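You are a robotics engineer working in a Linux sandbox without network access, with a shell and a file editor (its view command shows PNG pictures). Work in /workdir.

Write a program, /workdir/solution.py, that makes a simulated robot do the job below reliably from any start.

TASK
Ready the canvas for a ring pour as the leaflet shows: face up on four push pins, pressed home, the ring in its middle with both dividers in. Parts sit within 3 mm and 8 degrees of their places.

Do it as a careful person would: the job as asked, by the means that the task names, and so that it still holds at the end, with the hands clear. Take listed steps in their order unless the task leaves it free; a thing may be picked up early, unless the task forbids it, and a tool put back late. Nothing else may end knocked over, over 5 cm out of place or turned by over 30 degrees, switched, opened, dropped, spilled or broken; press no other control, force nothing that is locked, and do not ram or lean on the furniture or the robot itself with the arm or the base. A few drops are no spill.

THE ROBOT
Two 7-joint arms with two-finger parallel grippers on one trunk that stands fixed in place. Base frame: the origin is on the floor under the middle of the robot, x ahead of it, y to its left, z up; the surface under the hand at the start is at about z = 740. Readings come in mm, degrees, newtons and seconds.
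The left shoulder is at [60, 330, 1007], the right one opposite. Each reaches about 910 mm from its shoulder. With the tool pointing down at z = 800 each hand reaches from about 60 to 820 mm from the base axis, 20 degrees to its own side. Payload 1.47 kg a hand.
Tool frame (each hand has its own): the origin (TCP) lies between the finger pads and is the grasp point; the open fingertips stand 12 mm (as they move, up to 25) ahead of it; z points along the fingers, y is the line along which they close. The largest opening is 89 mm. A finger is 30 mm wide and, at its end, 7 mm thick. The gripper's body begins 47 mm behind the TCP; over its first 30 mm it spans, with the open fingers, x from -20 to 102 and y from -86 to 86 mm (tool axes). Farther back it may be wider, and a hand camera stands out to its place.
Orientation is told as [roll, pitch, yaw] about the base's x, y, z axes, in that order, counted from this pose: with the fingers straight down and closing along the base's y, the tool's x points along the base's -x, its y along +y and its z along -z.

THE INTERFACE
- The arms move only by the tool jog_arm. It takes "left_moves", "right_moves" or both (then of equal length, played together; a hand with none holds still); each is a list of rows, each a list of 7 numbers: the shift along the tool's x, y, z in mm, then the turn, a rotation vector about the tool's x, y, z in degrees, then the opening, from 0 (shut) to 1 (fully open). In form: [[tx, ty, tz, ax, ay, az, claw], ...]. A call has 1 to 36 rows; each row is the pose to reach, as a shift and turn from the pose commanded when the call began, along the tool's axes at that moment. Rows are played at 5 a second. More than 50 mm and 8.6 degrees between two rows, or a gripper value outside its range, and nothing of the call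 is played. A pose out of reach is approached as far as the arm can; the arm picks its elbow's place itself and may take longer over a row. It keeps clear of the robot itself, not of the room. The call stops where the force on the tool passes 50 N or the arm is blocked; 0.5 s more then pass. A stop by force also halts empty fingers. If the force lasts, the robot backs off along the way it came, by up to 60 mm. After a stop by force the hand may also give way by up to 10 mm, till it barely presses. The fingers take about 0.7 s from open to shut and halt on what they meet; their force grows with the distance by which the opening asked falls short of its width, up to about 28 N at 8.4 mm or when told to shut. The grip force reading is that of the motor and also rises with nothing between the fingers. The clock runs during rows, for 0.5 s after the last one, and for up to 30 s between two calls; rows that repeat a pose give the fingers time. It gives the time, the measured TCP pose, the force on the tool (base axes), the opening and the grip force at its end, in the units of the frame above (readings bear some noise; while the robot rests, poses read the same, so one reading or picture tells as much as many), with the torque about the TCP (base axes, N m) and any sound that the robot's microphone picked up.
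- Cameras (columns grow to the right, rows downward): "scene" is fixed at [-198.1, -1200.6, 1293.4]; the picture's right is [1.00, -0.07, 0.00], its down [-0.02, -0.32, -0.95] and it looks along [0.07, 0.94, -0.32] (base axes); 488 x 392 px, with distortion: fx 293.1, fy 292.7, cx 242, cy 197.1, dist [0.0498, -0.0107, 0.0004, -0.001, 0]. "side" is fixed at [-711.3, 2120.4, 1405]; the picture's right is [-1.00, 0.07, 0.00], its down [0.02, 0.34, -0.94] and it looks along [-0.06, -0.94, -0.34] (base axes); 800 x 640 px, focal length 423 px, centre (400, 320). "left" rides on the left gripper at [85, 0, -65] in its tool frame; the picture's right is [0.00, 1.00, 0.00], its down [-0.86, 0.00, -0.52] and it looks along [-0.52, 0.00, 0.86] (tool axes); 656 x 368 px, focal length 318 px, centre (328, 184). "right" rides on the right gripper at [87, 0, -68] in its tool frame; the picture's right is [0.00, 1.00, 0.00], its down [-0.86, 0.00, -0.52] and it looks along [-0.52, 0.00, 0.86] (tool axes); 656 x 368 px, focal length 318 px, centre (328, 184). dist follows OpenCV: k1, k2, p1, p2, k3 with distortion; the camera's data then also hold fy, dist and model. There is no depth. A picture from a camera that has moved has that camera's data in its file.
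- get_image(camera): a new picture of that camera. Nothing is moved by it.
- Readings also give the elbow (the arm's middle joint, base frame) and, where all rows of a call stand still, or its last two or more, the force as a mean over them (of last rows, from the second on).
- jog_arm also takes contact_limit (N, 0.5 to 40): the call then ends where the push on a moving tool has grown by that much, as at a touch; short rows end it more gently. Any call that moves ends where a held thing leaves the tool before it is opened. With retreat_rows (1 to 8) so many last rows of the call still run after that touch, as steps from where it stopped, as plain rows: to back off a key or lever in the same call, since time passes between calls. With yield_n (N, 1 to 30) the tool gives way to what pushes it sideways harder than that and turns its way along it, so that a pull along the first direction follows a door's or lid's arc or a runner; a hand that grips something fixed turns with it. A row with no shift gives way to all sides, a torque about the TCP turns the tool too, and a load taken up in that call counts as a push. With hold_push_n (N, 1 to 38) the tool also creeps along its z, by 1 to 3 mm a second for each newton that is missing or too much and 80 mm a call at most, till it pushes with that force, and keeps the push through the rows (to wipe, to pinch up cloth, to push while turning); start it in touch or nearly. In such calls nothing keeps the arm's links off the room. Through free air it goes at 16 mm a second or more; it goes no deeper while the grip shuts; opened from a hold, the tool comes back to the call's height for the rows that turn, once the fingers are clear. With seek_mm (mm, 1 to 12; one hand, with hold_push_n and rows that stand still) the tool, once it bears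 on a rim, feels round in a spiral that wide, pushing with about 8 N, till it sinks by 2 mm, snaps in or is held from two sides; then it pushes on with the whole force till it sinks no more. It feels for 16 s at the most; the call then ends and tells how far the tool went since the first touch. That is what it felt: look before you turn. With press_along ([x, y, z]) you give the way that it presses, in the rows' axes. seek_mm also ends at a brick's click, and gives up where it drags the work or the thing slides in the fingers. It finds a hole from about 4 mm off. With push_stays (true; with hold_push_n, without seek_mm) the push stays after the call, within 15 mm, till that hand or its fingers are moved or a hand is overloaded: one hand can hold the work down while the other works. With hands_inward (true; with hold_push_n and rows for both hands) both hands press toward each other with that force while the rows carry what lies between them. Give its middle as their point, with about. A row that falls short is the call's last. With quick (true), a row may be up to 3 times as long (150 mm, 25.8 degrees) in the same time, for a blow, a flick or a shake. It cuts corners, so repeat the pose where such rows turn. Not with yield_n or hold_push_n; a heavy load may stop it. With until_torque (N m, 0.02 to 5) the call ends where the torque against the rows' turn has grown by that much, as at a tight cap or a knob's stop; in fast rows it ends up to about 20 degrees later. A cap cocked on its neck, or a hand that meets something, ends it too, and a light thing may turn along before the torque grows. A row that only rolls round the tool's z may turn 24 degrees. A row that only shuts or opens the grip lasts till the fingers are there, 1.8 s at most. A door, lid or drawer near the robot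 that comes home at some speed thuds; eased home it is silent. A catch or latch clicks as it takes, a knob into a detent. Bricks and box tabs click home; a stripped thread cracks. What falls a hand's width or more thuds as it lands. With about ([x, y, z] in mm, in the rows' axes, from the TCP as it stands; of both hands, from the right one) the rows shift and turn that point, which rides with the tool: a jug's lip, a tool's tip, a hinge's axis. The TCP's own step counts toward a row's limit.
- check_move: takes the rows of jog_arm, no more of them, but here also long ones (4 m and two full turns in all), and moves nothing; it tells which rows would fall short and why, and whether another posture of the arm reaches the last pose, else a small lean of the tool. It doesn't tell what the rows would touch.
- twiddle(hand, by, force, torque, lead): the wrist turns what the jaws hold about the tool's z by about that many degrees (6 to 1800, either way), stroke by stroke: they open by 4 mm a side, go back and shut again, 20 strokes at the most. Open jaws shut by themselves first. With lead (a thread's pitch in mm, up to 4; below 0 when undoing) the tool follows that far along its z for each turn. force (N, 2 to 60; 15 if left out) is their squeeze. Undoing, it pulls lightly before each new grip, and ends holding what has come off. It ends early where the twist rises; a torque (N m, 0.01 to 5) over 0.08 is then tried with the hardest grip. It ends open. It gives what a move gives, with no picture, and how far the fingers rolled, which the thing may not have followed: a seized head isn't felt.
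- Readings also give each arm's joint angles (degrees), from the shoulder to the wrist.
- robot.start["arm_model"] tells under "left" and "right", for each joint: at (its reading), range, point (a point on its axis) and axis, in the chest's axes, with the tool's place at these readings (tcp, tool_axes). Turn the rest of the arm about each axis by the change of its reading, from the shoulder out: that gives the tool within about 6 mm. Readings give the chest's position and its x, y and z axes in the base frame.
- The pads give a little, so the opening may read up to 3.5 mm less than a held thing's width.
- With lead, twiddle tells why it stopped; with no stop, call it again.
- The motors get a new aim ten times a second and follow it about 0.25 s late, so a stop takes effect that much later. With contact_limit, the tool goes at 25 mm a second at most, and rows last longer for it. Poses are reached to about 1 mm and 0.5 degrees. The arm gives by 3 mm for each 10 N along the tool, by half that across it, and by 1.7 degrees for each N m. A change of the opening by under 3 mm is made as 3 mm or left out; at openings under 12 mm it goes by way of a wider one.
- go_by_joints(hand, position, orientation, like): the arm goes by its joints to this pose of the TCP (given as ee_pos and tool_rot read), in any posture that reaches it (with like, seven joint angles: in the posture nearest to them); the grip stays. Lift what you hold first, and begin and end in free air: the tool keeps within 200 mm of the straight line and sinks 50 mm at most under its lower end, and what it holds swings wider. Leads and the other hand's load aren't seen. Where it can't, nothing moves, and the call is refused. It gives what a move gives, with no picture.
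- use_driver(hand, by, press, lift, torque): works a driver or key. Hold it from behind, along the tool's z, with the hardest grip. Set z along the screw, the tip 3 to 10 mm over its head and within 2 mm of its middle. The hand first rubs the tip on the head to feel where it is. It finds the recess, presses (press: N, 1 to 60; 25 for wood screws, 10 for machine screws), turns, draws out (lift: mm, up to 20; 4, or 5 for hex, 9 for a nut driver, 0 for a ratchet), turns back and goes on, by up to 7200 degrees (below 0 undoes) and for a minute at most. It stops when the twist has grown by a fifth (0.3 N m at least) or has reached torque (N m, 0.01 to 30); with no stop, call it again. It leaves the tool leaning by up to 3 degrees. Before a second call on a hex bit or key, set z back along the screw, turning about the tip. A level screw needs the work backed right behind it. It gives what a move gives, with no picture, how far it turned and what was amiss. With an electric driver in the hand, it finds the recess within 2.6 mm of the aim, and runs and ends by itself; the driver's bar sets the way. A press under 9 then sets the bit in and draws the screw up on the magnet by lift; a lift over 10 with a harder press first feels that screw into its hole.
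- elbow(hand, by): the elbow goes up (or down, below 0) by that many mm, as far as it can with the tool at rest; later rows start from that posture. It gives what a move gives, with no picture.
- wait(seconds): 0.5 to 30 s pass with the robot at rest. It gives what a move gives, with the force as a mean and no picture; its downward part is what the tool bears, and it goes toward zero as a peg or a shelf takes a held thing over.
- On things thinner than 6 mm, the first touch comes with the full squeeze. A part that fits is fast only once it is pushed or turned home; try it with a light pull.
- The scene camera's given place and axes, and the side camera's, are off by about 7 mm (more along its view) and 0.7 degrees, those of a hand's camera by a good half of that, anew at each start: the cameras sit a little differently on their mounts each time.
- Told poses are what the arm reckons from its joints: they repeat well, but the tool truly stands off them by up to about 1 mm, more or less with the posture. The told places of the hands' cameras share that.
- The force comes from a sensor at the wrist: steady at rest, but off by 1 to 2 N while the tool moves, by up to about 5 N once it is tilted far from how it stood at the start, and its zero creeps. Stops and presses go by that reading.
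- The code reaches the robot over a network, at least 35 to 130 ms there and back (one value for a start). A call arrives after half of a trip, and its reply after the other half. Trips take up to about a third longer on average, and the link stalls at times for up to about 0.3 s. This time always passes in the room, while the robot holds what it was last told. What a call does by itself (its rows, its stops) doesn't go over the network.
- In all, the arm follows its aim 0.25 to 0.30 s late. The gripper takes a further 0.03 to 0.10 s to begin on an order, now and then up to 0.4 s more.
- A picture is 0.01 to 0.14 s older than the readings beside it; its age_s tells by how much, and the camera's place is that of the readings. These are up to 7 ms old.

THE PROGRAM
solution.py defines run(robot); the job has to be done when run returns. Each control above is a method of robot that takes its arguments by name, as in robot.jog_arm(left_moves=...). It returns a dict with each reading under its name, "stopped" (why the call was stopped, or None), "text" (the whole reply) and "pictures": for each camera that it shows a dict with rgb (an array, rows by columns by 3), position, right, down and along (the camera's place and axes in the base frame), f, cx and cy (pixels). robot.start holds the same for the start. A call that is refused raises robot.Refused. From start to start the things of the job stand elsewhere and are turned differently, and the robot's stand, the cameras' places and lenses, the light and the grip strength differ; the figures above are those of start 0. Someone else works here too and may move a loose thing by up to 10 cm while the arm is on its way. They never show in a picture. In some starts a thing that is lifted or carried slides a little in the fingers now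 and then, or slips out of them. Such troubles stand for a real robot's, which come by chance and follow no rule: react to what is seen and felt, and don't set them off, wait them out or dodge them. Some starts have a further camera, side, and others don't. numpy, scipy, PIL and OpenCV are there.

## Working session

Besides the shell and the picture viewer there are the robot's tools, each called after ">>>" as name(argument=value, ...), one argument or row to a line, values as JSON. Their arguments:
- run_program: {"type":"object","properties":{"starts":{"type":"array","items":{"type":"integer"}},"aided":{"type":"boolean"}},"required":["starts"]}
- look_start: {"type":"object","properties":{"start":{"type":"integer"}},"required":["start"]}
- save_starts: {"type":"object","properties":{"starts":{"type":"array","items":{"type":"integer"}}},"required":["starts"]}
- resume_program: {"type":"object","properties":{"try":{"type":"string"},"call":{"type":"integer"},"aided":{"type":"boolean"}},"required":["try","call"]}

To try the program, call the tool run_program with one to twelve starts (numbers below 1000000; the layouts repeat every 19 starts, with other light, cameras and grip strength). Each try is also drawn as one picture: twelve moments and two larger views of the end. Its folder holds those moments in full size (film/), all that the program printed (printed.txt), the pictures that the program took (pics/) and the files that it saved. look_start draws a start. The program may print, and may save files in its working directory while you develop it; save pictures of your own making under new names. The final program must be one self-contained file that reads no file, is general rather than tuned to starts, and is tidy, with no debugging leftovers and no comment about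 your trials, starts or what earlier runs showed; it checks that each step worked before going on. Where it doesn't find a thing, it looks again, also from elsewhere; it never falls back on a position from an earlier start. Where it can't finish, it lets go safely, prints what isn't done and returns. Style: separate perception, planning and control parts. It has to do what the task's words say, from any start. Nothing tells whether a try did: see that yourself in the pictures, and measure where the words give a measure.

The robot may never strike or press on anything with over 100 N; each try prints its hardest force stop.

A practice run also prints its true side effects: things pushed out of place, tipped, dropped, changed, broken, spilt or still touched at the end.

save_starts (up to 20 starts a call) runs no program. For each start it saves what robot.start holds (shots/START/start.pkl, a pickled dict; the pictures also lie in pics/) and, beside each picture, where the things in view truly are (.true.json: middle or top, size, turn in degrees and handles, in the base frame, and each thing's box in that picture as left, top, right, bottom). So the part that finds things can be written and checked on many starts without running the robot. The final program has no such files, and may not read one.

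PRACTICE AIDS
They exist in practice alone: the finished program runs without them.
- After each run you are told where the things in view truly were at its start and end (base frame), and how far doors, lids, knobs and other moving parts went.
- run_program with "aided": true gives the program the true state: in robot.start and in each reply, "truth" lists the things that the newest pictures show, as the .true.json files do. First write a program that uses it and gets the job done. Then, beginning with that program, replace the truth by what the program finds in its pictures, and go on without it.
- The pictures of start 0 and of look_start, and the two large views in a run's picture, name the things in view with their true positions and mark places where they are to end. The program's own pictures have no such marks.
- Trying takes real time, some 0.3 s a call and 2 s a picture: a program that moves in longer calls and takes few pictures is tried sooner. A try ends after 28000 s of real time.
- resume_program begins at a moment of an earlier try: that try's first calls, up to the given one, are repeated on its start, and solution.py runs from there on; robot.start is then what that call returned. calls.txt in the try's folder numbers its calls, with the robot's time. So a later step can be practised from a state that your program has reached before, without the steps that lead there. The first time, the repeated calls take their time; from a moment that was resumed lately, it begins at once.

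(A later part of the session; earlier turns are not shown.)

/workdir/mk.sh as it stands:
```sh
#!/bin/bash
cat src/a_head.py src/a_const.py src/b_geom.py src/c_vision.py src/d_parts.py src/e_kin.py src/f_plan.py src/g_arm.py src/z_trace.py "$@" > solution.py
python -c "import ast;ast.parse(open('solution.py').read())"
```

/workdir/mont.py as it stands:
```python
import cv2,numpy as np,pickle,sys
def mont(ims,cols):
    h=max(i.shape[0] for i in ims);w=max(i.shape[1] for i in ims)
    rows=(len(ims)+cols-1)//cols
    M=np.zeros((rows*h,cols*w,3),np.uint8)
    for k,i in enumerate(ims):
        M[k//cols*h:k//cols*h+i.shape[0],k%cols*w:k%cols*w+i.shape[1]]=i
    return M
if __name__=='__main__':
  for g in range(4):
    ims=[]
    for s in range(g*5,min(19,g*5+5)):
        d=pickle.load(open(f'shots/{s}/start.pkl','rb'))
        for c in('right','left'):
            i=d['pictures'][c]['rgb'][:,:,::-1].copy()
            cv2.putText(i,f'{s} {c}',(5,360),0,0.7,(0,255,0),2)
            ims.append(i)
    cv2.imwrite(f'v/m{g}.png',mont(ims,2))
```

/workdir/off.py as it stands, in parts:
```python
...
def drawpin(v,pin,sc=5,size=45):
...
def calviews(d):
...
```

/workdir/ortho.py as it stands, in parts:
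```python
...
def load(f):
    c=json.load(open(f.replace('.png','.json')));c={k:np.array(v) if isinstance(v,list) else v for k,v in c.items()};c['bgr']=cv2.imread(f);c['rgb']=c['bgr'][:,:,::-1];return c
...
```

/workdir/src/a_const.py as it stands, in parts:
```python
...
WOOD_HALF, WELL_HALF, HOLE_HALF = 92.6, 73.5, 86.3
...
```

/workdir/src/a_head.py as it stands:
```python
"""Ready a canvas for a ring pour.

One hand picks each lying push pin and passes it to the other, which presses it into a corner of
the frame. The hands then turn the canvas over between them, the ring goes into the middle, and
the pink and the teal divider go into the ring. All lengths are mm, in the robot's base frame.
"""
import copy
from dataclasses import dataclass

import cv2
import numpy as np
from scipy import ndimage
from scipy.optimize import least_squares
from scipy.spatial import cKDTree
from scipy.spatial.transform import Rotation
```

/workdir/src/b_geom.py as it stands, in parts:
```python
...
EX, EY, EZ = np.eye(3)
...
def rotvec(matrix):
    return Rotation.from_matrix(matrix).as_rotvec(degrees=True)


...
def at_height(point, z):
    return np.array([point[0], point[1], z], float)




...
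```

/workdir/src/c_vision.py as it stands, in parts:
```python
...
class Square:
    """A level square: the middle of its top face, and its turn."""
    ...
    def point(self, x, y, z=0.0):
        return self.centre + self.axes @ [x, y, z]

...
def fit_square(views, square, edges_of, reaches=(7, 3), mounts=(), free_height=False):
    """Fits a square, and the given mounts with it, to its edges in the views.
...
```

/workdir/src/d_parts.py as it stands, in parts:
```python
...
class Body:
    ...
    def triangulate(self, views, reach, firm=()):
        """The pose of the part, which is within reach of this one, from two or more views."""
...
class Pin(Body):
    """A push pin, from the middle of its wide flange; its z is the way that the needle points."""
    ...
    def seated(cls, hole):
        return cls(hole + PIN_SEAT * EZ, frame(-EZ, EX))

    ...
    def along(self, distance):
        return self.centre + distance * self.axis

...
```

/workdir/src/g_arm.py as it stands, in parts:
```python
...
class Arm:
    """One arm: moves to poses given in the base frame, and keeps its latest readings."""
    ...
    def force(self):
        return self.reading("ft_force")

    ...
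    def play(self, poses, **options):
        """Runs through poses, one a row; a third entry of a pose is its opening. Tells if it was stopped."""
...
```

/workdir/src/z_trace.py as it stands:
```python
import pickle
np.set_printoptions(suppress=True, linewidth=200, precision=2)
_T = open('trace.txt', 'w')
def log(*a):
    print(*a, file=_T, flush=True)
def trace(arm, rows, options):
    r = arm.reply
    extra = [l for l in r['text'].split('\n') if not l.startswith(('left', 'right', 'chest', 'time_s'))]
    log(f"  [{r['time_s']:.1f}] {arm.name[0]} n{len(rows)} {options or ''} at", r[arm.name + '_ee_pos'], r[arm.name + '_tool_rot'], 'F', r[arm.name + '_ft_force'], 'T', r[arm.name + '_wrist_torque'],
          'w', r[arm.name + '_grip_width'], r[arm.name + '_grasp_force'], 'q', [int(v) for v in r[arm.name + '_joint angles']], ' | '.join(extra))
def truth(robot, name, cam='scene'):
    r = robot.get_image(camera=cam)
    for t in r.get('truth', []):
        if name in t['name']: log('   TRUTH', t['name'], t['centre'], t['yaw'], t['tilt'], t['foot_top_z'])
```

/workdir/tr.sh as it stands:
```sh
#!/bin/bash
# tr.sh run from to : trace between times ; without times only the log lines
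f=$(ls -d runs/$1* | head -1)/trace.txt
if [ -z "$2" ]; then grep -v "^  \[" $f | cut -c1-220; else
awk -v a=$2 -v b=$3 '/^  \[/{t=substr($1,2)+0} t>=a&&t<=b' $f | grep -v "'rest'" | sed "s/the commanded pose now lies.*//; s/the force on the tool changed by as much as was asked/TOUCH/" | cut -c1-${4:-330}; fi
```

```bash
cd /workdir; cat off.py mp.py crop.py; cat shots/0/pics/000_scene.true.json | head -c 5000
```

```text
import json,glob,os,sys,time
for f in ['a_head','a_const','b_geom','c_vision','d_parts','d_ring','e_kin','f_plan']:
    if os.path.exists(f'/workdir/src/{f}.py'): exec(compile(open(f'/workdir/src/{f}.py').read(),f,'exec'))
from mont import mont
np.set_printoptions(suppress=True,linewidth=200,precision=2)
def loadpic(f):
    c=json.load(open(f.replace('.png','.json')));c['rgb']=cv2.imread(f)[:,:,::-1].copy();return c
def runviews(d,mounts=None):
    mounts=mounts or {'left':Mount(),'right':Mount()}
    out=[]
    for f in sorted(glob.glob(d+'/pics/*.png')):
        n=f.split('_')[-1][:-4]
        if n in mounts and not f.split('/')[-1].startswith('000'):
            v=View(loadpic(f),mounts[n]);v.name=f.split('/')[-1];out.append(v)
    return out,mounts
def bgr(v): return np.ascontiguousarray(v.rgb[:,:,::-1]).astype(np.uint8)
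def calib(V,k0=2,n=5):
    sq=max((spot_frame(v) for v in V[:2]),key=lambda m:m[0])[1];out={}
    for nm,vs in (('left',V[k0:k0+n]),('right',V[k0+n:k0+2*n])):
        out[nm],sh=fit_square(vs,sq,frame_edges,(9,4,3),[vs[0].mount],True);vs[0].mount.gains=white_balance(vs,out[nm])
    for v in V:
        sh=np.log(cv2.GaussianBlur(v.rgb,(0,0),0.7)*v.mount.gains+8);v.red=sh[...,0]-sh[...,1];v.blue=sh[...,2]-sh[...,1]
        v.told_position[2]-=out['left' if 'left' in v.name else 'right'].centre[2]-764
    return out
def drawpin(v,pin,sc=5,size=45):
    c=np.round(v.project(pin.middle)).astype(int)-size
    im=cv2.warpAffine(bgr(v),np.float32([[sc,0,-sc*c[0]],[0,sc,-sc*c[1]]]),(int(2*size*sc),)*2,flags=cv2.INTER_CUBIC)
    im=(255*(im/255.)**.7).astype(np.uint8)
    pts,f,n,g=pin.edges(v,2)
    for p in v.project(pin.outline(v.position)[0]): cv2.circle(im,tuple(np.round((p-c)*sc).astype(int)),1,(0,255,0),-1)
    for p in f[g]: cv2.circle(im,tuple(np.round((p-c)*sc).astype(int)),1,(255,255,0),-1)
    if isinstance(pin,Pin): cv2.circle(im,tuple(np.round((v.project(pin.along(PIN_TIP))-c)*sc).astype(int)),3,(0,255,255),1)
    return im
def truths(s):
    T={}
    for f in glob.glob(f'shots/{s}/pics/*.true.json'):
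        for t in json.load(open(f))['things']:T[t['name']]=t
    return T
import pickle
def calviews(d):
    c=pickle.load(open(d+'/cal.pkl','rb'));M={};O={}
    for n,(off,err,g) in zip(('left','right'),c[:2]):
        M[n]=Mount();M[n].error=err;M[n].gains=g;O[n]=off
    V={}
    for f in sorted(glob.glob(d+'/pics/*.png')):
        k,n=f.split('/')[-1][:-4].split('_')
        if n in M and int(k): V[int(k)]=View(loadpic(f),M[n],O[n])
    return V,Square(c[2],c[3])
import sys,cv2,glob
from mont import mont
# usage: mp.py out cols scale rot files...
out,cols,sc,rot=sys.argv[1],int(sys.argv[2]),float(sys.argv[3]),int(sys.argv[4])
ims=[]
for f in sys.argv[5:]:
    i=cv2.imread(f)
    if rot:i=i[::-1,::-1]
    i=cv2.resize(i,None,fx=sc,fy=sc,interpolation=cv2.INTER_CUBIC)
    cv2.putText(i,f.split('/')[-1],(5,18),0,0.6,(0,255,0),1)
    ims.append(i)
cv2.imwrite(out,mont(ims,cols))
import sys,cv2,numpy as np
from mont import mont
# crop.py out cols  file,x0,y0,x1,y1,scale[,gamma] ...
ims=[]
for a in sys.argv[3:]:
    t=a.split(',');i=cv2.imread(t[0]);x0,y0,x1,y1=map(int,t[1:5]);s=float(t[5])
    i=i[y0:y1,x0:x1]
    if len(t)>6:i=(255*(i/255.)**float(t[6])).astype(np.uint8)
    ims.append(cv2.resize(i,None,fx=s,fy=s,interpolation=cv2.INTER_CUBIC))
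cv2.imwrite(sys.argv[1],mont(ims,int(sys.argv[2])))
{"time_s": 0.0, "things": [{"name": "primed canvas", "centre": [422.0, -10.0, 755.0], "size": [203.0, 203.0, 18.0], "yaw": -90.0, "tilt": 0, "foot_top_z": [746.0, 764.0], "box": [334, 209, 400, 232]}, {"name": "pouring ring", "centre": [287.0, -213.0, 769.0], "size": [58.0, 58.0, 46.0], "yaw": 61.0, "tilt": 0, "foot_top_z": [746.0, 792.0], "box": [345, 230, 363, 248]}, {"name": "pink divider", "centre": [463.0, -200.0, 776.0], "size": [51.0, 2.0, 60.0], "yaw": 0.0, "tilt": 0, "foot_top_z": [746.0, 806.0], "box": [391, 227, 406, 237]}, {"name": "teal divider", "centre": [463.0, -270.0, 776.0], "size": [51.0, 2.0, 60.0], "yaw": 0.0, "tilt": 0, "foot_top_z": [746.0, 806.0], "box": [402, 235, 417, 246]}, {"name": "push pin", "centre": [330.0, 211.0, 755.0], "size": [19.0, 19.0, 32.0], "yaw": -171.0, "tilt": 94, "foot_top_z": [743.0, 767.0]}, {"name": "push pin", "centre": [494.0, 264.0, 755.0], "size": [19.0, 19.0, 32.0], "yaw": 45.0, "tilt": 94, "foot_top_z": [743.0, 767.0]}, {"name": "push pin", "centre": [484.0, 211.0, 755.0], "size": [19.0, 19.0, 32.0], "yaw": -32.0, "tilt": 94, "foot_top_z": [743.0, 767.0]}, {"name": "push pin", "centre": [390.0, 345.0, 755.0], "size": [19.0, 19.0, 32.0], "yaw": 27.0, "tilt": 94, "foot_top_z": [743.0, 767.0]}, {"name": "canvas work board", "centre": [400.0, -10.0, 751.0], "size": [760.0, 335.0, 22.0], "yaw": -90.0, "tilt": 0, "foot_top_z": [740.0, 762.0], "box": [321, 195, 461, 273]}, {"name": "leaflet", "centre": [697.0, 4.0, 873.0], "size": [420.0, 193.0, 265.0], "yaw": -96.0, "tilt": 0, "foot_top_z": [740.0, 1005.0], "box": [381, 154, 485, 242]}]}
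```

```bash
cd /workdir; ./tr.sh 007 180 210 420; cat runs/007*/printed.txt | tail -30; ls runs/007*/pics | head -80; ./tr.sh 006 | tail -20
```

```text
frame [422.21 -10.9  764.  ] 0.1615281910894825 0.4722222222222222
held right [-0.31  0.55 33.61] [0.01 0.01 1.  ] change [0.05 0.06 0.34] [-0.73  0.44  0.79] 0.78
  [182.3] r n1  at [508.4, 74.2, 818.7] [-0.9, -0.6, 90.0] F [0.5, 0.0, 0.1] T [0.02, 0.06, 0.0] w 15.5 27.3 q [32, 34, 11, 94, -8, 50, 137] 
  [183.2] r n1  at [508.5, 74.3, 814.1] [-0.8, 0.0, 90.0] F [0.3, -0.5, 0.0] T [0.08, 0.02, 0.02] w 15.5 27.6 q [33, 35, 10, 94, -8, 50, 137] 
  [184.1] r n1  at [508.2, 75.2, 811.7] [-0.8, -0.5, 90.0] F [0.1, -0.5, -0.1] T [0.08, -0.01, 0.02] w 15.5 28.1 q [33, 35, 11, 94, -8, 49, 137] 
tip off [-0.11  0.9   2.5 ]
  [186.9] r n11 {'contact_limit': 12.0} at [508.6, 77.6, 803.3] [-1.1, -0.9, 90.1] F [0.0, -0.4, 0.5] T [0.06, -0.02, 0.0] w 15.5 27.4 q [33, 36, 10, 94, -8, 48, 137] stopped in row 10 (right hand): TOUCH; 
depth 5.894604429843071 [ 0.  -0.4  0.5]
  [190.5] r n15 {'hold_push_n': 36.0} at [513.5, 84.2, 798.7] [-1.9, -1.7, 90.1] F [-6.5, -5.1, 34.8] T [-0.13, 0.35, -0.04] w 15.5 27.6 q [33, 37, 10, 93, -8, 46, 137] 
pressed 10.47055140065197 [-6.5 -5.1 34.8]
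  [194.2] r n15 {'hold_push_n': 36.0} at [514.9, 85.1, 798.7] [-2.1, -1.9, 90.1] F [-5.0, -4.1, 35.3] T [-0.1, 0.34, -0.04] w 15.5 27.6 q [33, 37, 10, 93, -8, 46, 137] 
pressed 10.461789198658721 [-5.  -4.1 35.3]
  [197.9] r n15 {'hold_push_n': 36.0} at [515.3, 85.8, 798.6] [-2.3, -2.0, 90.1] F [-3.4, -3.2, 35.6] T [-0.08, 0.27, -0.03] w 15.5 27.5 q [33, 37, 10, 93, -8, 46, 137] 
pressed 10.555152674897272 [-3.4 -3.2 35.6]
  [200.9] r n4  at [515.7, 85.9, 799.4] [-2.3, -2.1, 90.1] F [0.3, -0.3, -0.1] T [0.04, 0.03, 0.01] w 32.4 0.1 q [34, 37, 10, 93, -8, 46, 137] 
  [201.9] r n4  at [513.5, 82.5, 789.0] [-1.4, -1.5, 90.0] F [0.3, -0.9, 1.3] T [0.01, 0.05, 0.02] w 32.4 0.1 q [34, 38, 10, 93, -8, 46, 137] stops so far: 1, the hardest at 50 N | stopped in row 3 (right hand): the force on the tool passed its limit at 50 N (the readings are from after the stop); the commanded pose is now the measured one
MISS the right hand was stopped on its way
  [203.4] l n4  at [507.8, 167.3, 865.2] [-0.3, -38.2, -89.7] F [-0.4, 0.2, 0.1] T [-0.01, -0.06, 0.03] w 88.9 0.1 q [16, 9, -11, 128, 53, 52, 57] stops so far: 1, the hardest at 50 N
  [204.9] l n4  at [508.2, 192.1, 896.6] [-0.2, -38.1, -89.7] F [-0.7, -0.4, 0.1] T [0.05, -0.1, 0.07] w 88.9 0.0 q [14, 5, -13, 127, 49, 56, 60] stops so far: 1, the hardest at 50 N
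  [206.4] r n4  at [513.2, 82.9, 789.0] [-1.4, -1.5, 90.1] F [0.8, -1.3, 1.4] T [0.01, 0.06, 0.04] w 32.4 0.1 q [34, 38, 10, 93, -8, 46, 137] stops so far: 1, the hardest at 50 N
  [207.9] r n4  at [511.8, 81.3, 828.7] [-1.5, -1.6, 90.0] F [0.2, -0.3, -0.2] T [0.04, 0.01, 0.0] w 32.4 0.0 q [33, 34, 10, 93, -7, 50, 136] stops so far: 1, the hardest at 50 N
    ~~~~~~~~~~^^^^^^^^^^^^^^^^^^^^^^^^^^^^^^^^^^^^^^^^^^^^^^^^^^^^^^^^^^^^^^^^^^^^^^^^^^^^^^^^^^^^^^^^^^^^^^^^^^^^^^^^^^
  File "solution.py", line 1080, in unwind
    return self.move(position, axes)
           ~~~~~~~~~^^^^^^^^^^^^^^^^
  File "solution.py", line 1024, in move
    raise Miss(f"the {self.name} hand didn't reach its aim")
<run_path>.Miss: the left hand didn't reach its aim

During handling of the above exception, another exception occurred:

Traceback (most recent call last):
  File "solution.py", line 1427, in run
    job.set_pins()
    ~~~~~~~~~~~~^^
  File "solution.py", line 1421, in set_pins
    self.make_safe()
    ~~~~~~~~~~~~~~^^
  File "solution.py", line 1401, in make_safe
    arm.shift(-40 * arm.axes[:, 2], speed=60.0)
    ~~~~~~~~~^^^^^^^^^^^^^^^^^^^^^^^^^^^^^^^^^^
  File "solution.py", line 1027, in shift
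    self.move(self.aim[0] + by, **options)
    ~~~~~~~~~^^^^^^^^^^^^^^^^^^^^^^^^^^^^^
  File "solution.py", line 1024, in move
    raise Miss(f"the {self.name} hand didn't reach its aim")
<run_path>.Miss: the left hand didn't reach its aim
000_left.json
000_left.png
000_right.json
000_right.png
000_scene.json
000_scene.png
000_side.json
000_side.png
007_left.json
007_left.png
012_right.json
012_right.png
018_left.json
018_left.png
022_left.json
022_left.png
026_left.json
026_left.png
030_left.json
030_left.png
034_left.json
034_left.png
041_right.json
041_right.png
045_right.json
045_right.png
049_right.json
049_right.png
053_right.json
053_right.png
057_right.json
057_right.png
063_left.json
063_left.png
067_right.json
067_right.png
070_left.json
070_left.png
076_left.json
076_left.png
081_left.json
081_left.png
088_left.json
088_left.png
103_left.json
103_left.png
105_right.json
105_right.png
121_right.json
121_right.png
123_left.json
123_left.png
142_left.json
142_left.png
148_left.json
148_left.png
152_left.json
152_left.png
157_left.json
157_left.png
171_left.json
171_left.png
173_right.json
173_right.png
188_right.json
188_right.png
190_left.json
190_left.png
both [-4.08  0.03  4.86] [-0.01  0.68 -0.73] [-0.01  0.7  -0.71] 0.3528195553439447 61
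taken [ 0.64  0.17 -0.05] [0.03 0.01 1.  ] [ 0.19  1.03 43.91] 0.2774726658351263 52
over hole [ 0.27  1.15 -1.74] [ 0.    0.02 -1.  ] [0.29 1.65 2.54] 0.2685305079112156 23
  depth -2.174422612296439 [-0.1 -0.2 -0.3]
  depth -0.4744226122965074 [ 0.1 -0.1  0.2]
  depth 0.42557738770346987 [-0.5 -0.9  2.2]
  depth 1.6255773877035153 [-1.  -1.2  4. ]
  depth 2.725577387703538 [-1.5 -1.7  5.2]
  depth 3.1246247178722797 [-1.  -0.9  7.5]
  depth 3.7228851648046657 [-1.4 -1.3  9.5]
  depth 4.222885164804666 [-2.2 -1.6 11.8]
  depth 4.719909682622642 [-1.5 -0.9 12.9]
  depth 5.219909682622642 [-2.2 -1.2 15.7]
   TRUTH pink divider [463.0, -200.0, 776.0] 0.0 0 [746.0, 806.0]
   TRUTH push pin [511.0, 78.0, 774.0] 79.0 1 [757.0, 790.0]
   TRUTH push pin [484.0, 211.0, 755.0] -32.0 94 [743.0, 767.0]
   TRUTH pink divider [463.0, -200.0, 776.0] 0.0 0 [746.0, 806.0]
   TRUTH push pin [511.0, 77.0, 774.0] 79.0 2 [757.0, 790.0]
   TRUTH push pin [494.0, 264.0, 755.0] 45.0 94 [743.0, 767.0]
   TRUTH push pin [484.0, 211.0, 755.0] -32.0 94 [743.0, 767.0]
```

```bash
cd /workdir; P=runs/007_start0/pics; python mp.py v/a.png 2 1.3 0 $P/142_left.png $P/148_left.png $P/152_left.png $P/171_left.png $P/173_right.png $P/190_left.png
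```

```text
(no output)
```

View /workdir/v/a.png

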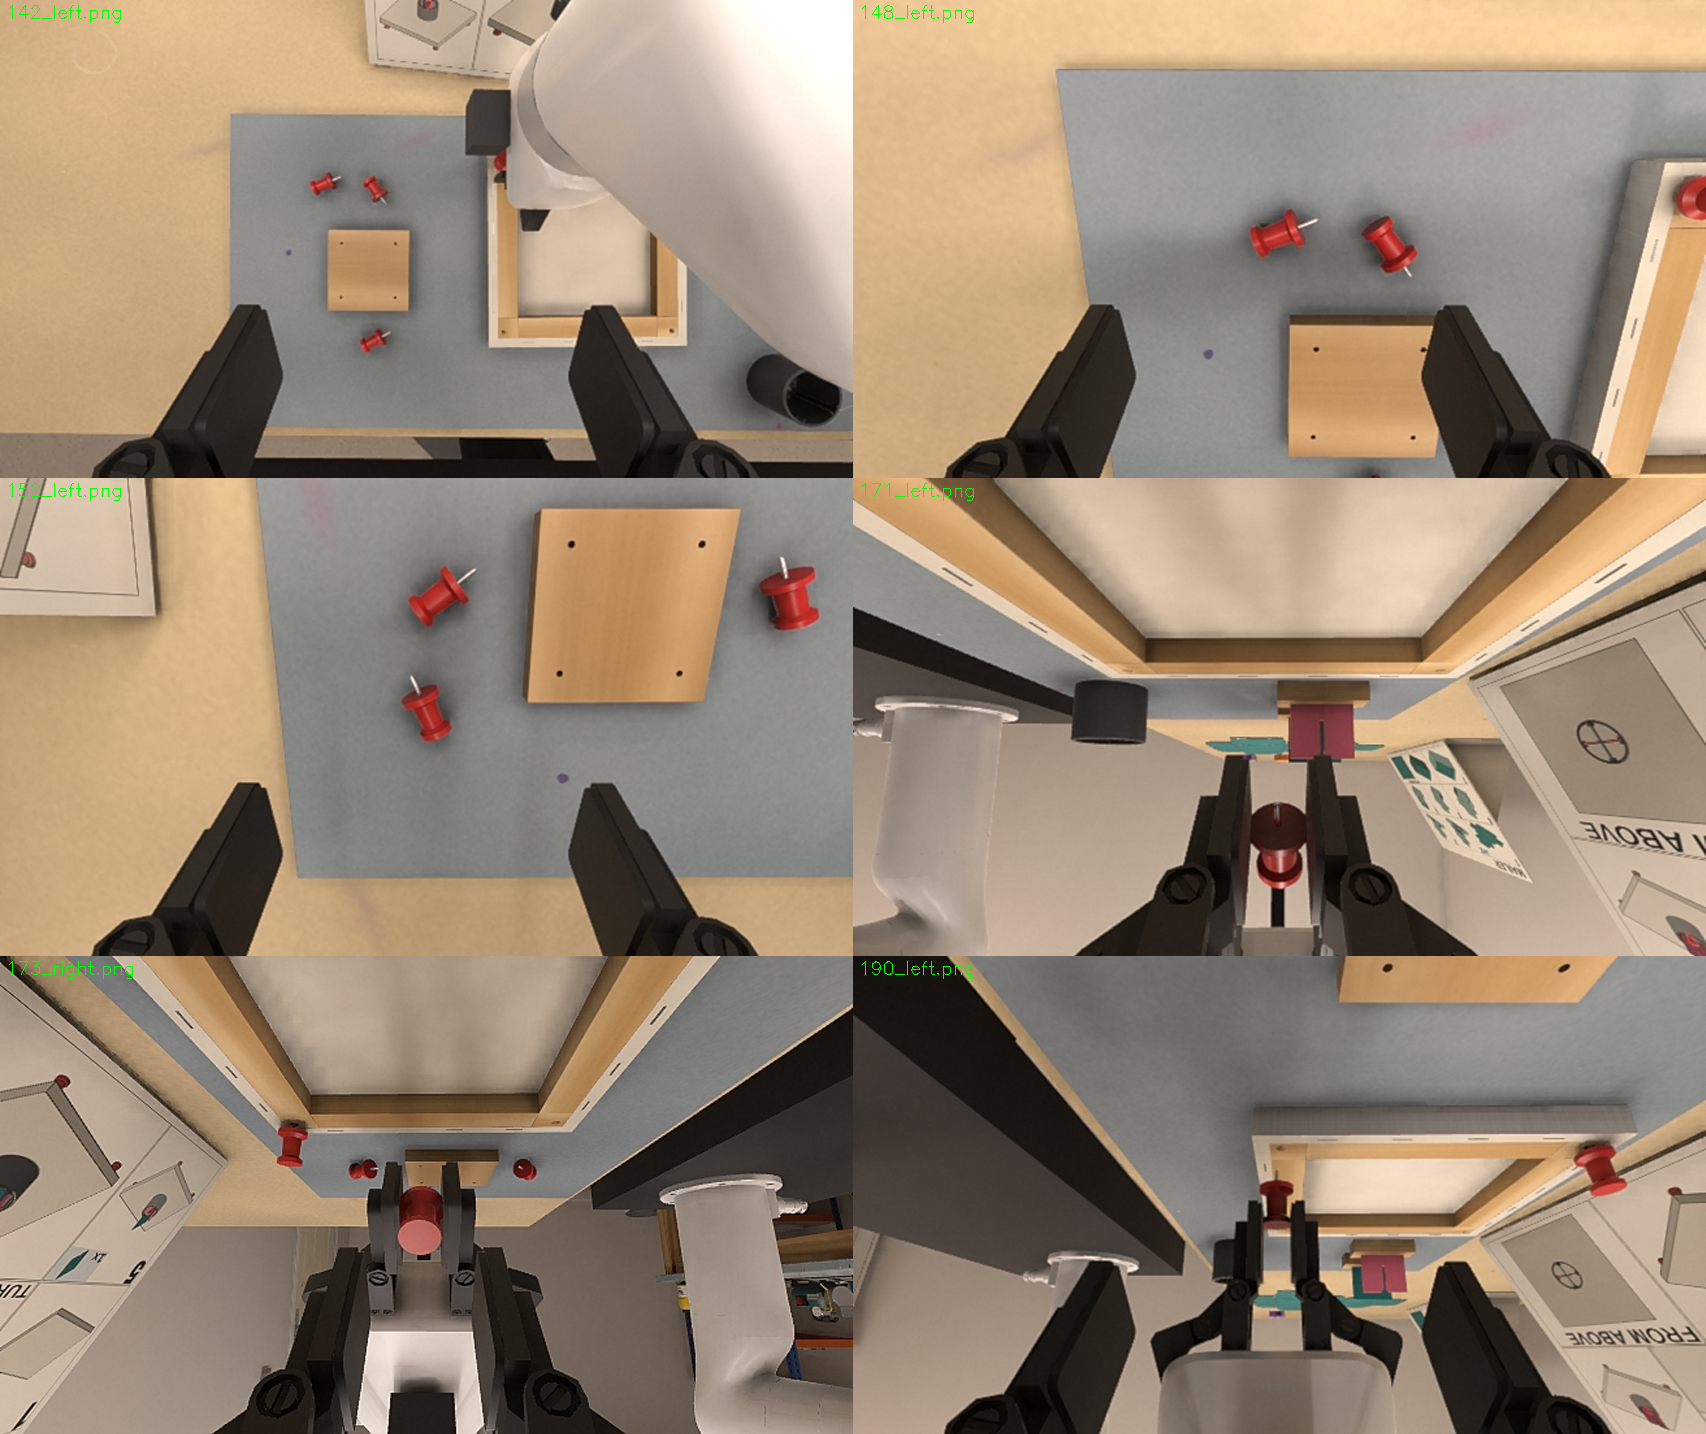

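```bash
cd /workdir; P=runs/007_start0/pics; python crop.py v/a.png 3 $P/173_right.png,190,110,260,175,8,0.7 $P/190_left.png,540,125,610,190,8,0.7 $P/148_left.png,600,120,656,190,8,0.7
cat > t11.py <<'E'
from off import *
V,c=calviews('runs/007_start0')
sq=Square([427.5,-6.3,764],0.8)
sq,sh=fit_square([V[173],V[171]],sq,frame_edges,(10,4,3));print(sq.centre,sq.yaw,sh)
h=sq.point(HOLE_HALF,HOLE_HALF)
p=Pin.seated(h+3*EZ).triangulate([V[173],V[190]],8);print(p.along(PIN_SEAT)-h,p.axis,p.support)
cv2.imwrite('v/b.png',mont([drawpin(V[k],p,8,35) for k in (173,190)],2))
E
python t11.py
```

```text
[429.33  -7.13 764.  ] 0.8638310712528537 0.4513888888888889
[-0.15  1.05  5.66] [-0.02 -0.12 -0.99] 0.5989101260416465
```

View /workdir/v/a.png

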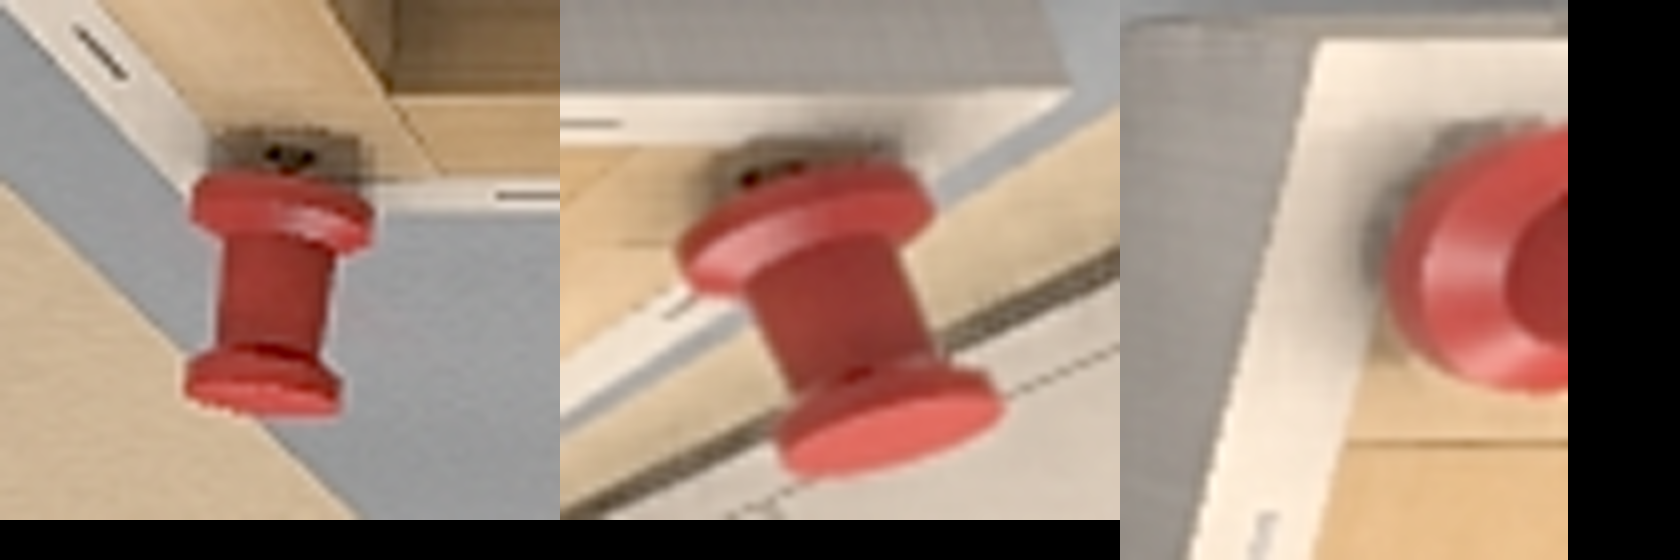

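```bash
cd /workdir; grep -n "" runs/006*/trace.txt | tail -40 | cut -c1-260; cat > x2.py <<'E'
def run(robot):
    log(list(robot.start.keys()))
    try:
        s0=pickle.load(open('/workdir/shots/0/start.pkl','rb')); log('read ok')
        for k in ('arm_model','chest position','chest axes'): robot.start.setdefault(k,s0[k])
    except Exception as e: log('no read',e)
    arm=Arm(robot,'right'); arm.opening=0.0
    p0,r0=arm.pose
    for k in range(26):
        p,r=arm.pose
        aim=arm.aim[0]+at_height(p0-p,0)*0.8-[0,0,1.5]
        rot=Rotation.from_rotvec(0.8*rotvec(r0@r.T),degrees=True).as_matrix()@arm.aim[1]
        arm.play([(aim,rot)]*3)
        log('aim',aim-arm.position)
        if k%2: truth(robot,'pin','right')
        if arm.force[2]>40: break
E
./mk.sh x2.py
```

```text
116:  [216.3] r n0 {'rest': 0.5} at [508.8, 73.9, 812.4] [-0.8, -1.4, 89.9] F [0.4, -0.1, -0.2] T [0.01, 0.05, 0.01] w 15.5 28.4 q [72, 41, -38, 94, 31, 53, 112] 
117:  [217.3] r n2  at [509.0, 73.0, 810.1] [-0.8, -1.4, 89.9] F [0.1, -0.1, -0.3] T [0.02, 0.0, 0.01] w 15.5 27.5 q [72, 41, -38, 94, 31, 53, 112] 
118:  [218.5] r n0 {'rest': 0.5} at [509.1, 73.1, 810.3] [-0.8, -1.4, 89.9] F [-0.1, -0.2, -0.3] T [0.03, -0.03, 0.01] w 15.5 27.7 q [72, 41, -38, 94, 31, 53, 112] 
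119:  depth -2.174422612296439 [-0.1 -0.2 -0.3]
120:  [219.6] r n2  at [509.1, 73.2, 808.6] [-0.8, -1.4, 89.9] F [0.3, -0.2, 0.2] T [0.05, 0.02, 0.02] w 15.5 28.3 q [72, 42, -38, 94, 32, 53, 112] 
121:  [220.7] r n0 {'rest': 0.5} at [509.1, 73.2, 808.6] [-0.8, -1.4, 89.9] F [0.1, -0.1, 0.2] T [0.05, 0.01, 0.01] w 15.5 28.2 q [72, 42, -38, 94, 32, 53, 112] 
122:  depth -0.4744226122965074 [ 0.1 -0.1  0.2]
123:  [221.8] r n2  at [509.1, 73.3, 807.7] [-0.8, -1.4, 89.9] F [-0.3, -0.9, 2.1] T [0.02, 0.04, 0.01] w 15.5 27.6 q [73, 42, -40, 94, 33, 53, 111] 
124:  [223.0] r n0 {'rest': 0.5} at [509.2, 73.3, 807.7] [-0.8, -1.4, 89.9] F [-0.5, -0.9, 2.2] T [0.02, 0.0, 0.01] w 15.5 28.1 q [73, 42, -40, 94, 33, 53, 111] 
125:  depth 0.42557738770346987 [-0.5 -0.9  2.2]
126:  [224.1] r n2  at [509.4, 73.3, 806.5] [-0.8, -1.4, 89.9] F [-1.1, -1.5, 4.1] T [0.0, 0.06, 0.01] w 15.5 28.5 q [73, 42, -39, 94, 33, 53, 111] 
127:  [225.2] r n0 {'rest': 0.5} at [509.4, 73.4, 806.5] [-0.8, -1.4, 89.9] F [-1.0, -1.2, 4.0] T [-0.02, 0.06, 0.01] w 15.5 27.9 q [73, 42, -39, 94, 33, 53, 111] 
128:  depth 1.6255773877035153 [-1.  -1.2  4. ]
129:  [226.4] r n2  at [509.4, 73.5, 805.4] [-0.7, -1.4, 89.9] F [-1.9, -1.5, 5.4] T [-0.05, 0.06, 0.02] w 15.5 27.5 q [73, 43, -39, 94, 33, 53, 111] 
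130:  [227.6] r n0 {'rest': 0.5} at [509.5, 73.6, 805.4] [-0.8, -1.4, 89.9] F [-1.5, -1.7, 5.2] T [0.02, 0.08, 0.02] w 15.5 27.6 q [73, 43, -39, 94, 33, 53, 111] 
131:  depth 2.725577387703538 [-1.5 -1.7  5.2]
132:  [228.7] r n2  at [509.6, 73.6, 805.0] [-0.9, -1.4, 89.9] F [-1.3, -2.3, 7.5] T [-0.02, 0.1, 0.02] w 15.5 28.6 q [73, 43, -39, 94, 33, 53, 111] 
133:  [229.8] r n0 {'rest': 0.5} at [509.6, 73.6, 805.0] [-0.9, -1.5, 89.9] F [-1.0, -0.9, 7.5] T [0.04, 0.08, 0.02] w 15.5 27.9 q [73, 43, -39, 94, 33, 53, 111] 
134:  depth 3.1246247178722797 [-1.  -0.9  7.5]
135:  [230.9] r n2  at [509.6, 73.7, 804.4] [-0.9, -1.6, 90.0] F [-1.7, -1.4, 10.2] T [-0.02, 0.13, 0.02] w 15.5 27.5 q [73, 43, -39, 94, 33, 53, 111] 
136:  [232.1] r n0 {'rest': 0.5} at [509.7, 73.8, 804.4] [-0.9, -1.6, 90.0] F [-1.4, -1.3, 9.5] T [0.03, 0.09, 0.02] w 15.5 27.9 q [73, 43, -39, 94, 33, 53, 111] 
137:  depth 3.7228851648046657 [-1.4 -1.3  9.5]
138:  [233.4] r n2  at [509.9, 73.9, 803.9] [-0.9, -1.6, 90.0] F [-2.4, -1.8, 11.9] T [-0.04, 0.17, 0.02] w 15.5 27.9 q [73, 43, -39, 94, 33, 53, 111] 
139:  [234.5] r n0 {'rest': 0.5} at [510.1, 74.0, 803.9] [-0.9, -1.6, 90.0] F [-2.2, -1.6, 11.8] T [-0.03, 0.13, 0.02] w 15.5 28.0 q [73, 43, -39, 94, 33, 53, 111] 
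140:  depth 4.222885164804666 [-2.2 -1.6 11.8]
141:  [235.6] r n2  at [510.7, 74.6, 803.4] [-1.0, -1.7, 90.0] F [-2.7, -1.6, 13.1] T [0.0, 0.14, 0.02] w 15.5 27.8 q [73, 43, -39, 94, 33, 53, 111] 
142:  [236.8] r n0 {'rest': 0.5} at [510.7, 74.6, 803.4] [-1.1, -1.8, 90.0] F [-1.5, -0.9, 12.9] T [0.03, 0.09, 0.01] w 15.5 27.6 q [73, 43, -39, 94, 33, 52, 111] 
143:  depth 4.719909682622642 [-1.5 -0.9 12.9]
144:  [237.8] r n2  at [510.8, 74.8, 802.9] [-1.1, -1.8, 90.0] F [-2.3, -1.3, 15.5] T [0.0, 0.13, 0.01] w 15.5 27.0 q [73, 43, -39, 94, 33, 52, 111] 
145:  [239.0] r n0 {'rest': 0.5} at [510.9, 74.9, 802.9] [-1.1, -1.8, 90.0] F [-2.2, -1.2, 15.7] T [0.0, 0.11, 0.01] w 15.5 28.2 q [73, 43, -39, 94, 33, 52, 111] 
146:  depth 5.219909682622642 [-2.2 -1.2 15.7]
147:   TRUTH pink divider [463.0, -200.0, 776.0] 0.0 0 [746.0, 806.0]
148:   TRUTH push pin [511.0, 78.0, 774.0] 79.0 1 [757.0, 790.0]
149:   TRUTH push pin [484.0, 211.0, 755.0] -32.0 94 [743.0, 767.0]
150:  [242.1] r n5  at [511.0, 74.6, 802.9] [-1.1, -1.8, 90.0] F [0.2, -0.2, -0.4] T [0.03, 0.0, 0.01] w 29.5 0.1 q [73, 43, -39, 94, 33, 52, 111] 
151:  [243.8] r n5  at [509.1, 72.6, 841.8] [-1.1, -1.3, 90.0] F [0.1, -0.3, -0.5] T [0.04, 0.0, 0.01] w 29.5 0.1 q [74, 39, -41, 93, 30, 56, 113] 
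152:   TRUTH pink divider [463.0, -200.0, 776.0] 0.0 0 [746.0, 806.0]
153:   TRUTH push pin [511.0, 77.0, 774.0] 79.0 2 [757.0, 790.0]
154:   TRUTH push pin [494.0, 264.0, 755.0] 45.0 94 [743.0, 767.0]
155:   TRUTH push pin [484.0, 211.0, 755.0] -32.0 94 [743.0, 767.0]
```

>>> resume_program(
  try="007_start0",
  call=101,
  aided=true,
)

```text
start 0: the program ran to its end; ended at 220 s after 39 calls; force stops 0; side effects: pour pin3 is still touched; picture: runs/008_start0/film.png
truly, at the start (base frame, mm): primed canvas middle [422.0, -10.0, 755.0], turned -90.0 degrees; pouring ring middle [287.0, -213.0, 769.0], turned 61.0 degrees; pink divider middle [463.0, -200.0, 776.0], turned 0.0 degrees; teal divider middle [463.0, -270.0, 776.0], turned 0.0 degrees; push pin middle [330.0, 211.0, 755.0], turned -171.0 degrees; push pin middle [494.0, 264.0, 755.0], turned 45.0 degrees; push pin middle [484.0, 211.0, 755.0], turned -32.0 degrees; push pin middle [390.0, 345.0, 755.0], turned 27.0 degrees; canvas work board middle [400.0, -10.0, 751.0], turned -90.0 degrees; leaflet middle [697.0, 4.0, 873.0], turned -96.0 degrees
truly, at the end (base frame, mm): primed canvas middle [422.0, -10.0, 755.0], turned -90.0 degrees; pouring ring middle [287.0, -213.0, 769.0], turned 61.0 degrees; pink divider middle [462.0, -200.0, 776.0], turned 0.0 degrees; teal divider middle [462.0, -270.0, 776.0], turned 0.0 degrees; push pin middle [494.0, 264.0, 755.0], turned 45.0 degrees; push pin middle [484.0, 211.0, 755.0], turned -32.0 degrees; push pin middle [508.0, 77.0, 770.0], turned 102.0 degrees; canvas work board middle [400.0, -10.0, 751.0], turned -90.0 degrees; leaflet middle [697.0, 4.0, 873.0], turned -96.0 degrees; mounting panel middle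 [665.0, -10.0, 444.0], turned -90.0 degrees; tile work board middle [697.0, -10.0, 433.0], turned -90.0 degrees; white poured tile middle [590.0, -180.0, 443.0], turned -4.0 degrees
truly, parts that move: teal mailer left inner wall turns from 90 (shut) to 0 (open) degrees: 0 at the start, 0 to 0 on the way, 0 at the end; teal mailer left wall top turns from 90 (shut) to 0 (open) degrees: 0 at the start, 0 to 0 on the way, 0 at the end; teal mailer left outer wall turns from 90 (shut) to 0 (open) degrees: -0 at the start, -0 to -0 on the way, -0 at the end
```

```bash
cd /workdir; cut -c1-200 runs/008*/trace.txt | grep -v "pink\|755.0\]"
```

```text
['stopped', 'text', 'time_s', 'left_ee_pos', 'left_tool_rot', 'left_ft_force', 'left_wrist_torque', 'left_grip_width', 'left_grasp_force', 'left_joint angles', 'left_elbow', 'right_ee_pos', 'right_too
read ok
  [185.4] r n3  at [508.0, 75.2, 810.7] [-0.8, -0.5, 90.0] F [0.1, -0.2, -0.1] T [0.04, 0.0, 0.02] w 15.5 27.8 q [33, 35, 11, 94, -8, 49, 137] 
aim [ 0.   0.  -0.3]
  [186.7] r n3  at [508.1, 75.2, 808.8] [-0.8, -0.5, 90.0] F [-0.2, -0.3, -0.1] T [0.03, -0.04, 0.01] w 15.5 27.8 q [33, 35, 10, 94, -8, 49, 137] 
aim [-0.1  0.   0.1]
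   TRUTH push pin [508.0, 77.0, 780.0] 102.0 1 [764.0, 796.0]
  [188.1] r n3  at [508.2, 75.5, 808.2] [-0.8, -0.5, 90.0] F [0.6, -0.2, 0.5] T [0.06, 0.05, 0.02] w 15.5 28.0 q [33, 35, 10, 94, -8, 49, 137] 
aim [-0.28 -0.3  -0.8 ]
  [189.4] r n3  at [508.1, 74.9, 807.2] [-0.9, -0.7, 90.0] F [0.1, 1.5, 2.4] T [0.1, -0.04, 0.01] w 15.5 27.9 q [33, 35, 11, 95, -8, 48, 137] 
aim [-0.34  0.06 -1.3 ]
   TRUTH push pin [508.0, 76.0, 778.0] 102.0 1 [762.0, 795.0]
  [190.8] r n3  at [507.9, 74.9, 806.7] [-1.0, -0.6, 90.0] F [0.5, 0.3, 3.6] T [0.08, -0.06, 0.01] w 15.5 28.2 q [33, 35, 10, 95, -8, 48, 137] 
aim [-0.22  0.3  -2.3 ]
  [192.1] r n3  at [508.2, 75.1, 806.1] [-0.6, -0.3, 89.9] F [-0.1, -0.1, 4.6] T [0.04, -0.04, 0.01] w 15.5 27.9 q [33, 36, 10, 94, -8, 49, 137] 
aim [-0.44  0.34 -3.2 ]
   TRUTH push pin [508.0, 76.0, 777.0] 102.0 2 [761.0, 793.0]
  [193.6] r n3  at [508.3, 75.3, 805.1] [-0.6, -0.2, 89.9] F [-0.4, -0.6, 5.8] T [0.01, 0.04, 0.01] w 15.5 28.1 q [33, 36, 10, 94, -8, 49, 137] 
aim [-0.7   0.22 -3.7 ]
  [194.9] r n3  at [508.0, 74.8, 804.6] [-0.8, -0.8, 90.3] F [-0.8, -1.4, 7.1] T [0.02, 0.04, 0.01] w 15.5 27.8 q [32, 36, 10, 95, -8, 48, 137] 
aim [-0.64  0.64 -4.7 ]
   TRUTH push pin [508.0, 76.0, 775.0] 103.0 1 [759.0, 792.0]
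  [196.3] r n3  at [508.0, 75.2, 804.3] [-0.9, -0.4, 89.8] F [-1.8, -1.8, 9.3] T [0.02, 0.04, 0.01] w 15.5 27.7 q [33, 36, 10, 94, -8, 48, 137] 
aim [-0.64  0.56 -5.9 ]
  [197.6] r n3  at [508.8, 76.2, 803.5] [-0.7, -0.6, 90.1] F [-2.1, -1.8, 10.8] T [-0.03, 0.07, 0.01] w 15.5 27.5 q [33, 36, 10, 94, -8, 48, 137] 
aim [-1.44 -0.44 -6.6 ]
   TRUTH push pin [509.0, 77.0, 775.0] 102.0 3 [758.0, 791.0]
  [199.3] r n3  at [508.7, 76.1, 803.3] [-0.9, -0.9, 90.1] F [-0.4, -0.5, 11.6] T [0.05, 0.07, 0.01] w 15.5 28.0 q [33, 36, 10, 95, -8, 48, 137] 
aim [-1.98 -1.14 -7.9 ]
  [200.6] r n3  at [508.7, 76.1, 803.1] [-1.0, -0.9, 90.1] F [-0.7, -0.7, 12.6] T [0.03, 0.08, 0.01] w 15.5 27.9 q [33, 36, 10, 95, -8, 48, 137] 
aim [-2.54 -1.86 -9.2 ]
   TRUTH push pin [509.0, 77.0, 774.0] 102.0 3 [758.0, 791.0]
  [202.1] r n3  at [508.5, 76.1, 803.0] [-1.2, -0.5, 90.1] F [0.6, 0.6, 12.8] T [0.07, 0.01, 0.02] w 15.5 27.7 q [33, 36, 10, 94, -8, 48, 137] 
aim [ -2.9   -2.58 -10.6 ]
  [203.4] r n3  at [508.5, 76.0, 802.5] [-1.1, -0.7, 89.7] F [1.7, 1.6, 13.8] T [0.14, -0.06, 0.01] w 15.5 28.5 q [33, 36, 10, 95, -8, 48, 137] 
aim [ -3.3  -3.2 -11.6]
   TRUTH push pin [509.0, 77.0, 774.0] 102.0 3 [757.0, 790.0]
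  [204.8] r n3  at [508.5, 75.9, 802.2] [-0.9, -0.5, 90.2] F [1.1, 0.9, 16.0] T [0.13, -0.02, 0.0] w 15.5 27.7 q [33, 36, 10, 94, -8, 48, 137] 
aim [ -3.7   -3.74 -12.8 ]
  [206.2] r n3  at [508.3, 74.7, 798.6] [-0.8, -0.5, 90.2] F [1.9, 1.9, 12.5] T [0.14, -0.06, 0.02] w 15.5 28.1 q [33, 36, 10, 94, -8, 48, 137] heard: snap
aim [ -3.9  -3.1 -10.7]
   TRUTH push pin [508.0, 76.0, 770.0] 102.0 1 [754.0, 786.0]
  [207.6] r n3  at [508.4, 74.7, 798.5] [-0.6, -0.3, 89.6] F [0.6, -0.2, 15.6] T [0.03, 0.05, 0.02] w 15.5 27.9 q [33, 37, 10, 94, -8, 48, 137] 
aim [ -4.24  -2.7  -12.1 ]
  [209.0] r n3  at [508.2, 74.6, 798.4] [-0.9, -0.5, 90.0] F [1.3, -0.6, 16.8] T [0.07, 0.01, 0.01] w 15.5 28.1 q [33, 36, 10, 95, -8, 47, 137] 
aim [ -4.36  -2.2  -13.5 ]
   TRUTH push pin [508.0, 76.0, 770.0] 102.0 1 [754.0, 786.0]
  [210.6] r n3  at [508.4, 75.0, 798.2] [-0.9, -0.4, 90.0] F [0.0, -2.6, 20.0] T [0.0, 0.04, 0.01] w 15.5 27.9 q [33, 36, 10, 94, -8, 48, 137] 
aim [ -4.72  -2.12 -14.8 ]
  [211.9] r n3  at [508.5, 75.1, 798.1] [-1.0, -0.5, 90.0] F [-0.3, -2.3, 21.4] T [0.05, 0.03, 0.01] w 15.5 28.0 q [33, 36, 10, 95, -8, 47, 137] 
aim [ -5.14  -2.06 -16.2 ]
   TRUTH push pin [508.0, 77.0, 770.0] 102.0 2 [753.0, 786.0]
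  [213.3] r n3  at [508.8, 75.7, 797.9] [-1.1, -0.6, 90.0] F [0.1, -2.1, 23.1] T [0.01, 0.0, 0.01] w 15.5 27.7 q [33, 36, 10, 95, -8, 47, 137] 
aim [ -5.84  -2.58 -17.5 ]
  [214.6] r n3  at [508.8, 75.8, 797.0] [-0.7, -0.6, 89.9] F [0.2, -1.4, 23.5] T [0.03, -0.01, 0.01] w 15.5 27.7 q [33, 37, 10, 94, -8, 48, 137] 
aim [ -6.48  -3.08 -18.1 ]
   TRUTH push pin [508.0, 77.0, 770.0] 102.0 3 [753.0, 786.0]
  [216.1] r n3  at [508.4, 75.6, 796.1] [-0.8, -0.7, 89.9] F [2.0, -0.7, 23.3] T [0.08, 0.05, 0.01] w 15.5 27.7 q [33, 37, 10, 94, -8, 47, 137] 
aim [ -6.72  -3.36 -18.7 ]
  [217.4] r n3  at [508.2, 75.5, 794.9] [-0.8, -0.7, 89.9] F [2.2, -0.4, 23.6] T [0.04, 0.04, 0.0] w 15.5 27.7 q [33, 37, 10, 95, -8, 47, 137] 
aim [ -6.84  -3.58 -19.  ]
   TRUTH push pin [508.0, 77.0, 770.0] 102.0 1 [753.0, 786.0]
  [218.8] r n3  at [508.2, 75.7, 793.0] [-0.9, -0.1, 90.2] F [1.6, -1.4, 23.6] T [0.07, -0.01, 0.02] w 15.1 27.3 q [33, 37, 10, 94, -9, 47, 137] 
aim [ -7.    -4.02 -18.6 ]
  [220.1] r n3  at [508.1, 75.2, 791.6] [-0.5, -0.7, 90.1] F [2.0, -0.3, 23.7] T [0.06, 0.01, 0.01] w 15.1 27.8 q [33, 37, 10, 94, -8, 47, 137] 
aim [ -7.06  -3.92 -18.7 ]
   TRUTH push pin [508.0, 77.0, 770.0] 102.0 1 [753.0, 786.0]
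```

```bash
cd /workdir; grep -h "commanded" runs/00*/trace.txt | sed 's/.*\] stop/stop/; s/.*q \[[^]]*\]//' | cut -c1-420 | sort | uniq | head -20; head -1 runs/008*/trace.txt
```

```text
stopped in row 10 (right hand): the force on the tool changed by as much as was asked; the commanded pose now lies on the row's line, as far along as the tool got
stopped in row 11 (left hand): the force on the tool changed by as much as was asked; the commanded pose now lies on the row's line, as far along as the tool got
stopped in row 12 (left hand): the force on the tool changed by as much as was asked; the commanded pose now lies on the row's line, as far along as the tool got
stopped in row 16 (left hand): the force on the tool changed by as much as was asked; the commanded pose now lies on the row's line, as far along as the tool got
stopped in row 19 (left hand): the force on the tool changed by as much as was asked; the commanded pose now lies on the row's line, as far along as the tool got
stopped in row 25 (left hand): the force on the tool changed by as much as was asked; the commanded pose now lies on the row's line, as far along as the tool got
stopped in row 6 (left hand): the force on the tool changed by as much as was asked; the commanded pose now lies on the row's line, as far along as the tool got
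stops so far: 1, the hardest at 50 N | stopped in row 10 (right hand): the force on the tool changed by as much as was asked; the commanded pose now lies on the row's line, as far along as the tool got
stops so far: 1, the hardest at 50 N | stopped in row 3 (right hand): the force on the tool passed its limit at 50 N (the readings are from after the stop); the commanded pose is now the measured one
['stopped', 'text', 'time_s', 'left_ee_pos', 'left_tool_rot', 'left_ft_force', 'left_wrist_torque', 'left_grip_width', 'left_grasp_force', 'left_joint angles', 'left_elbow', 'right_ee_pos', 'right_tool_rot', 'right_ft_force', 'right_wrist_torque', 'right_grip_width', 'right_grasp_force', 'right_joint angles', 'right_elbow', "right joints allow a turn about the tool's z of", 'chest position', 'chest axes', 'truth', 'pictures', 'arm_model']
```

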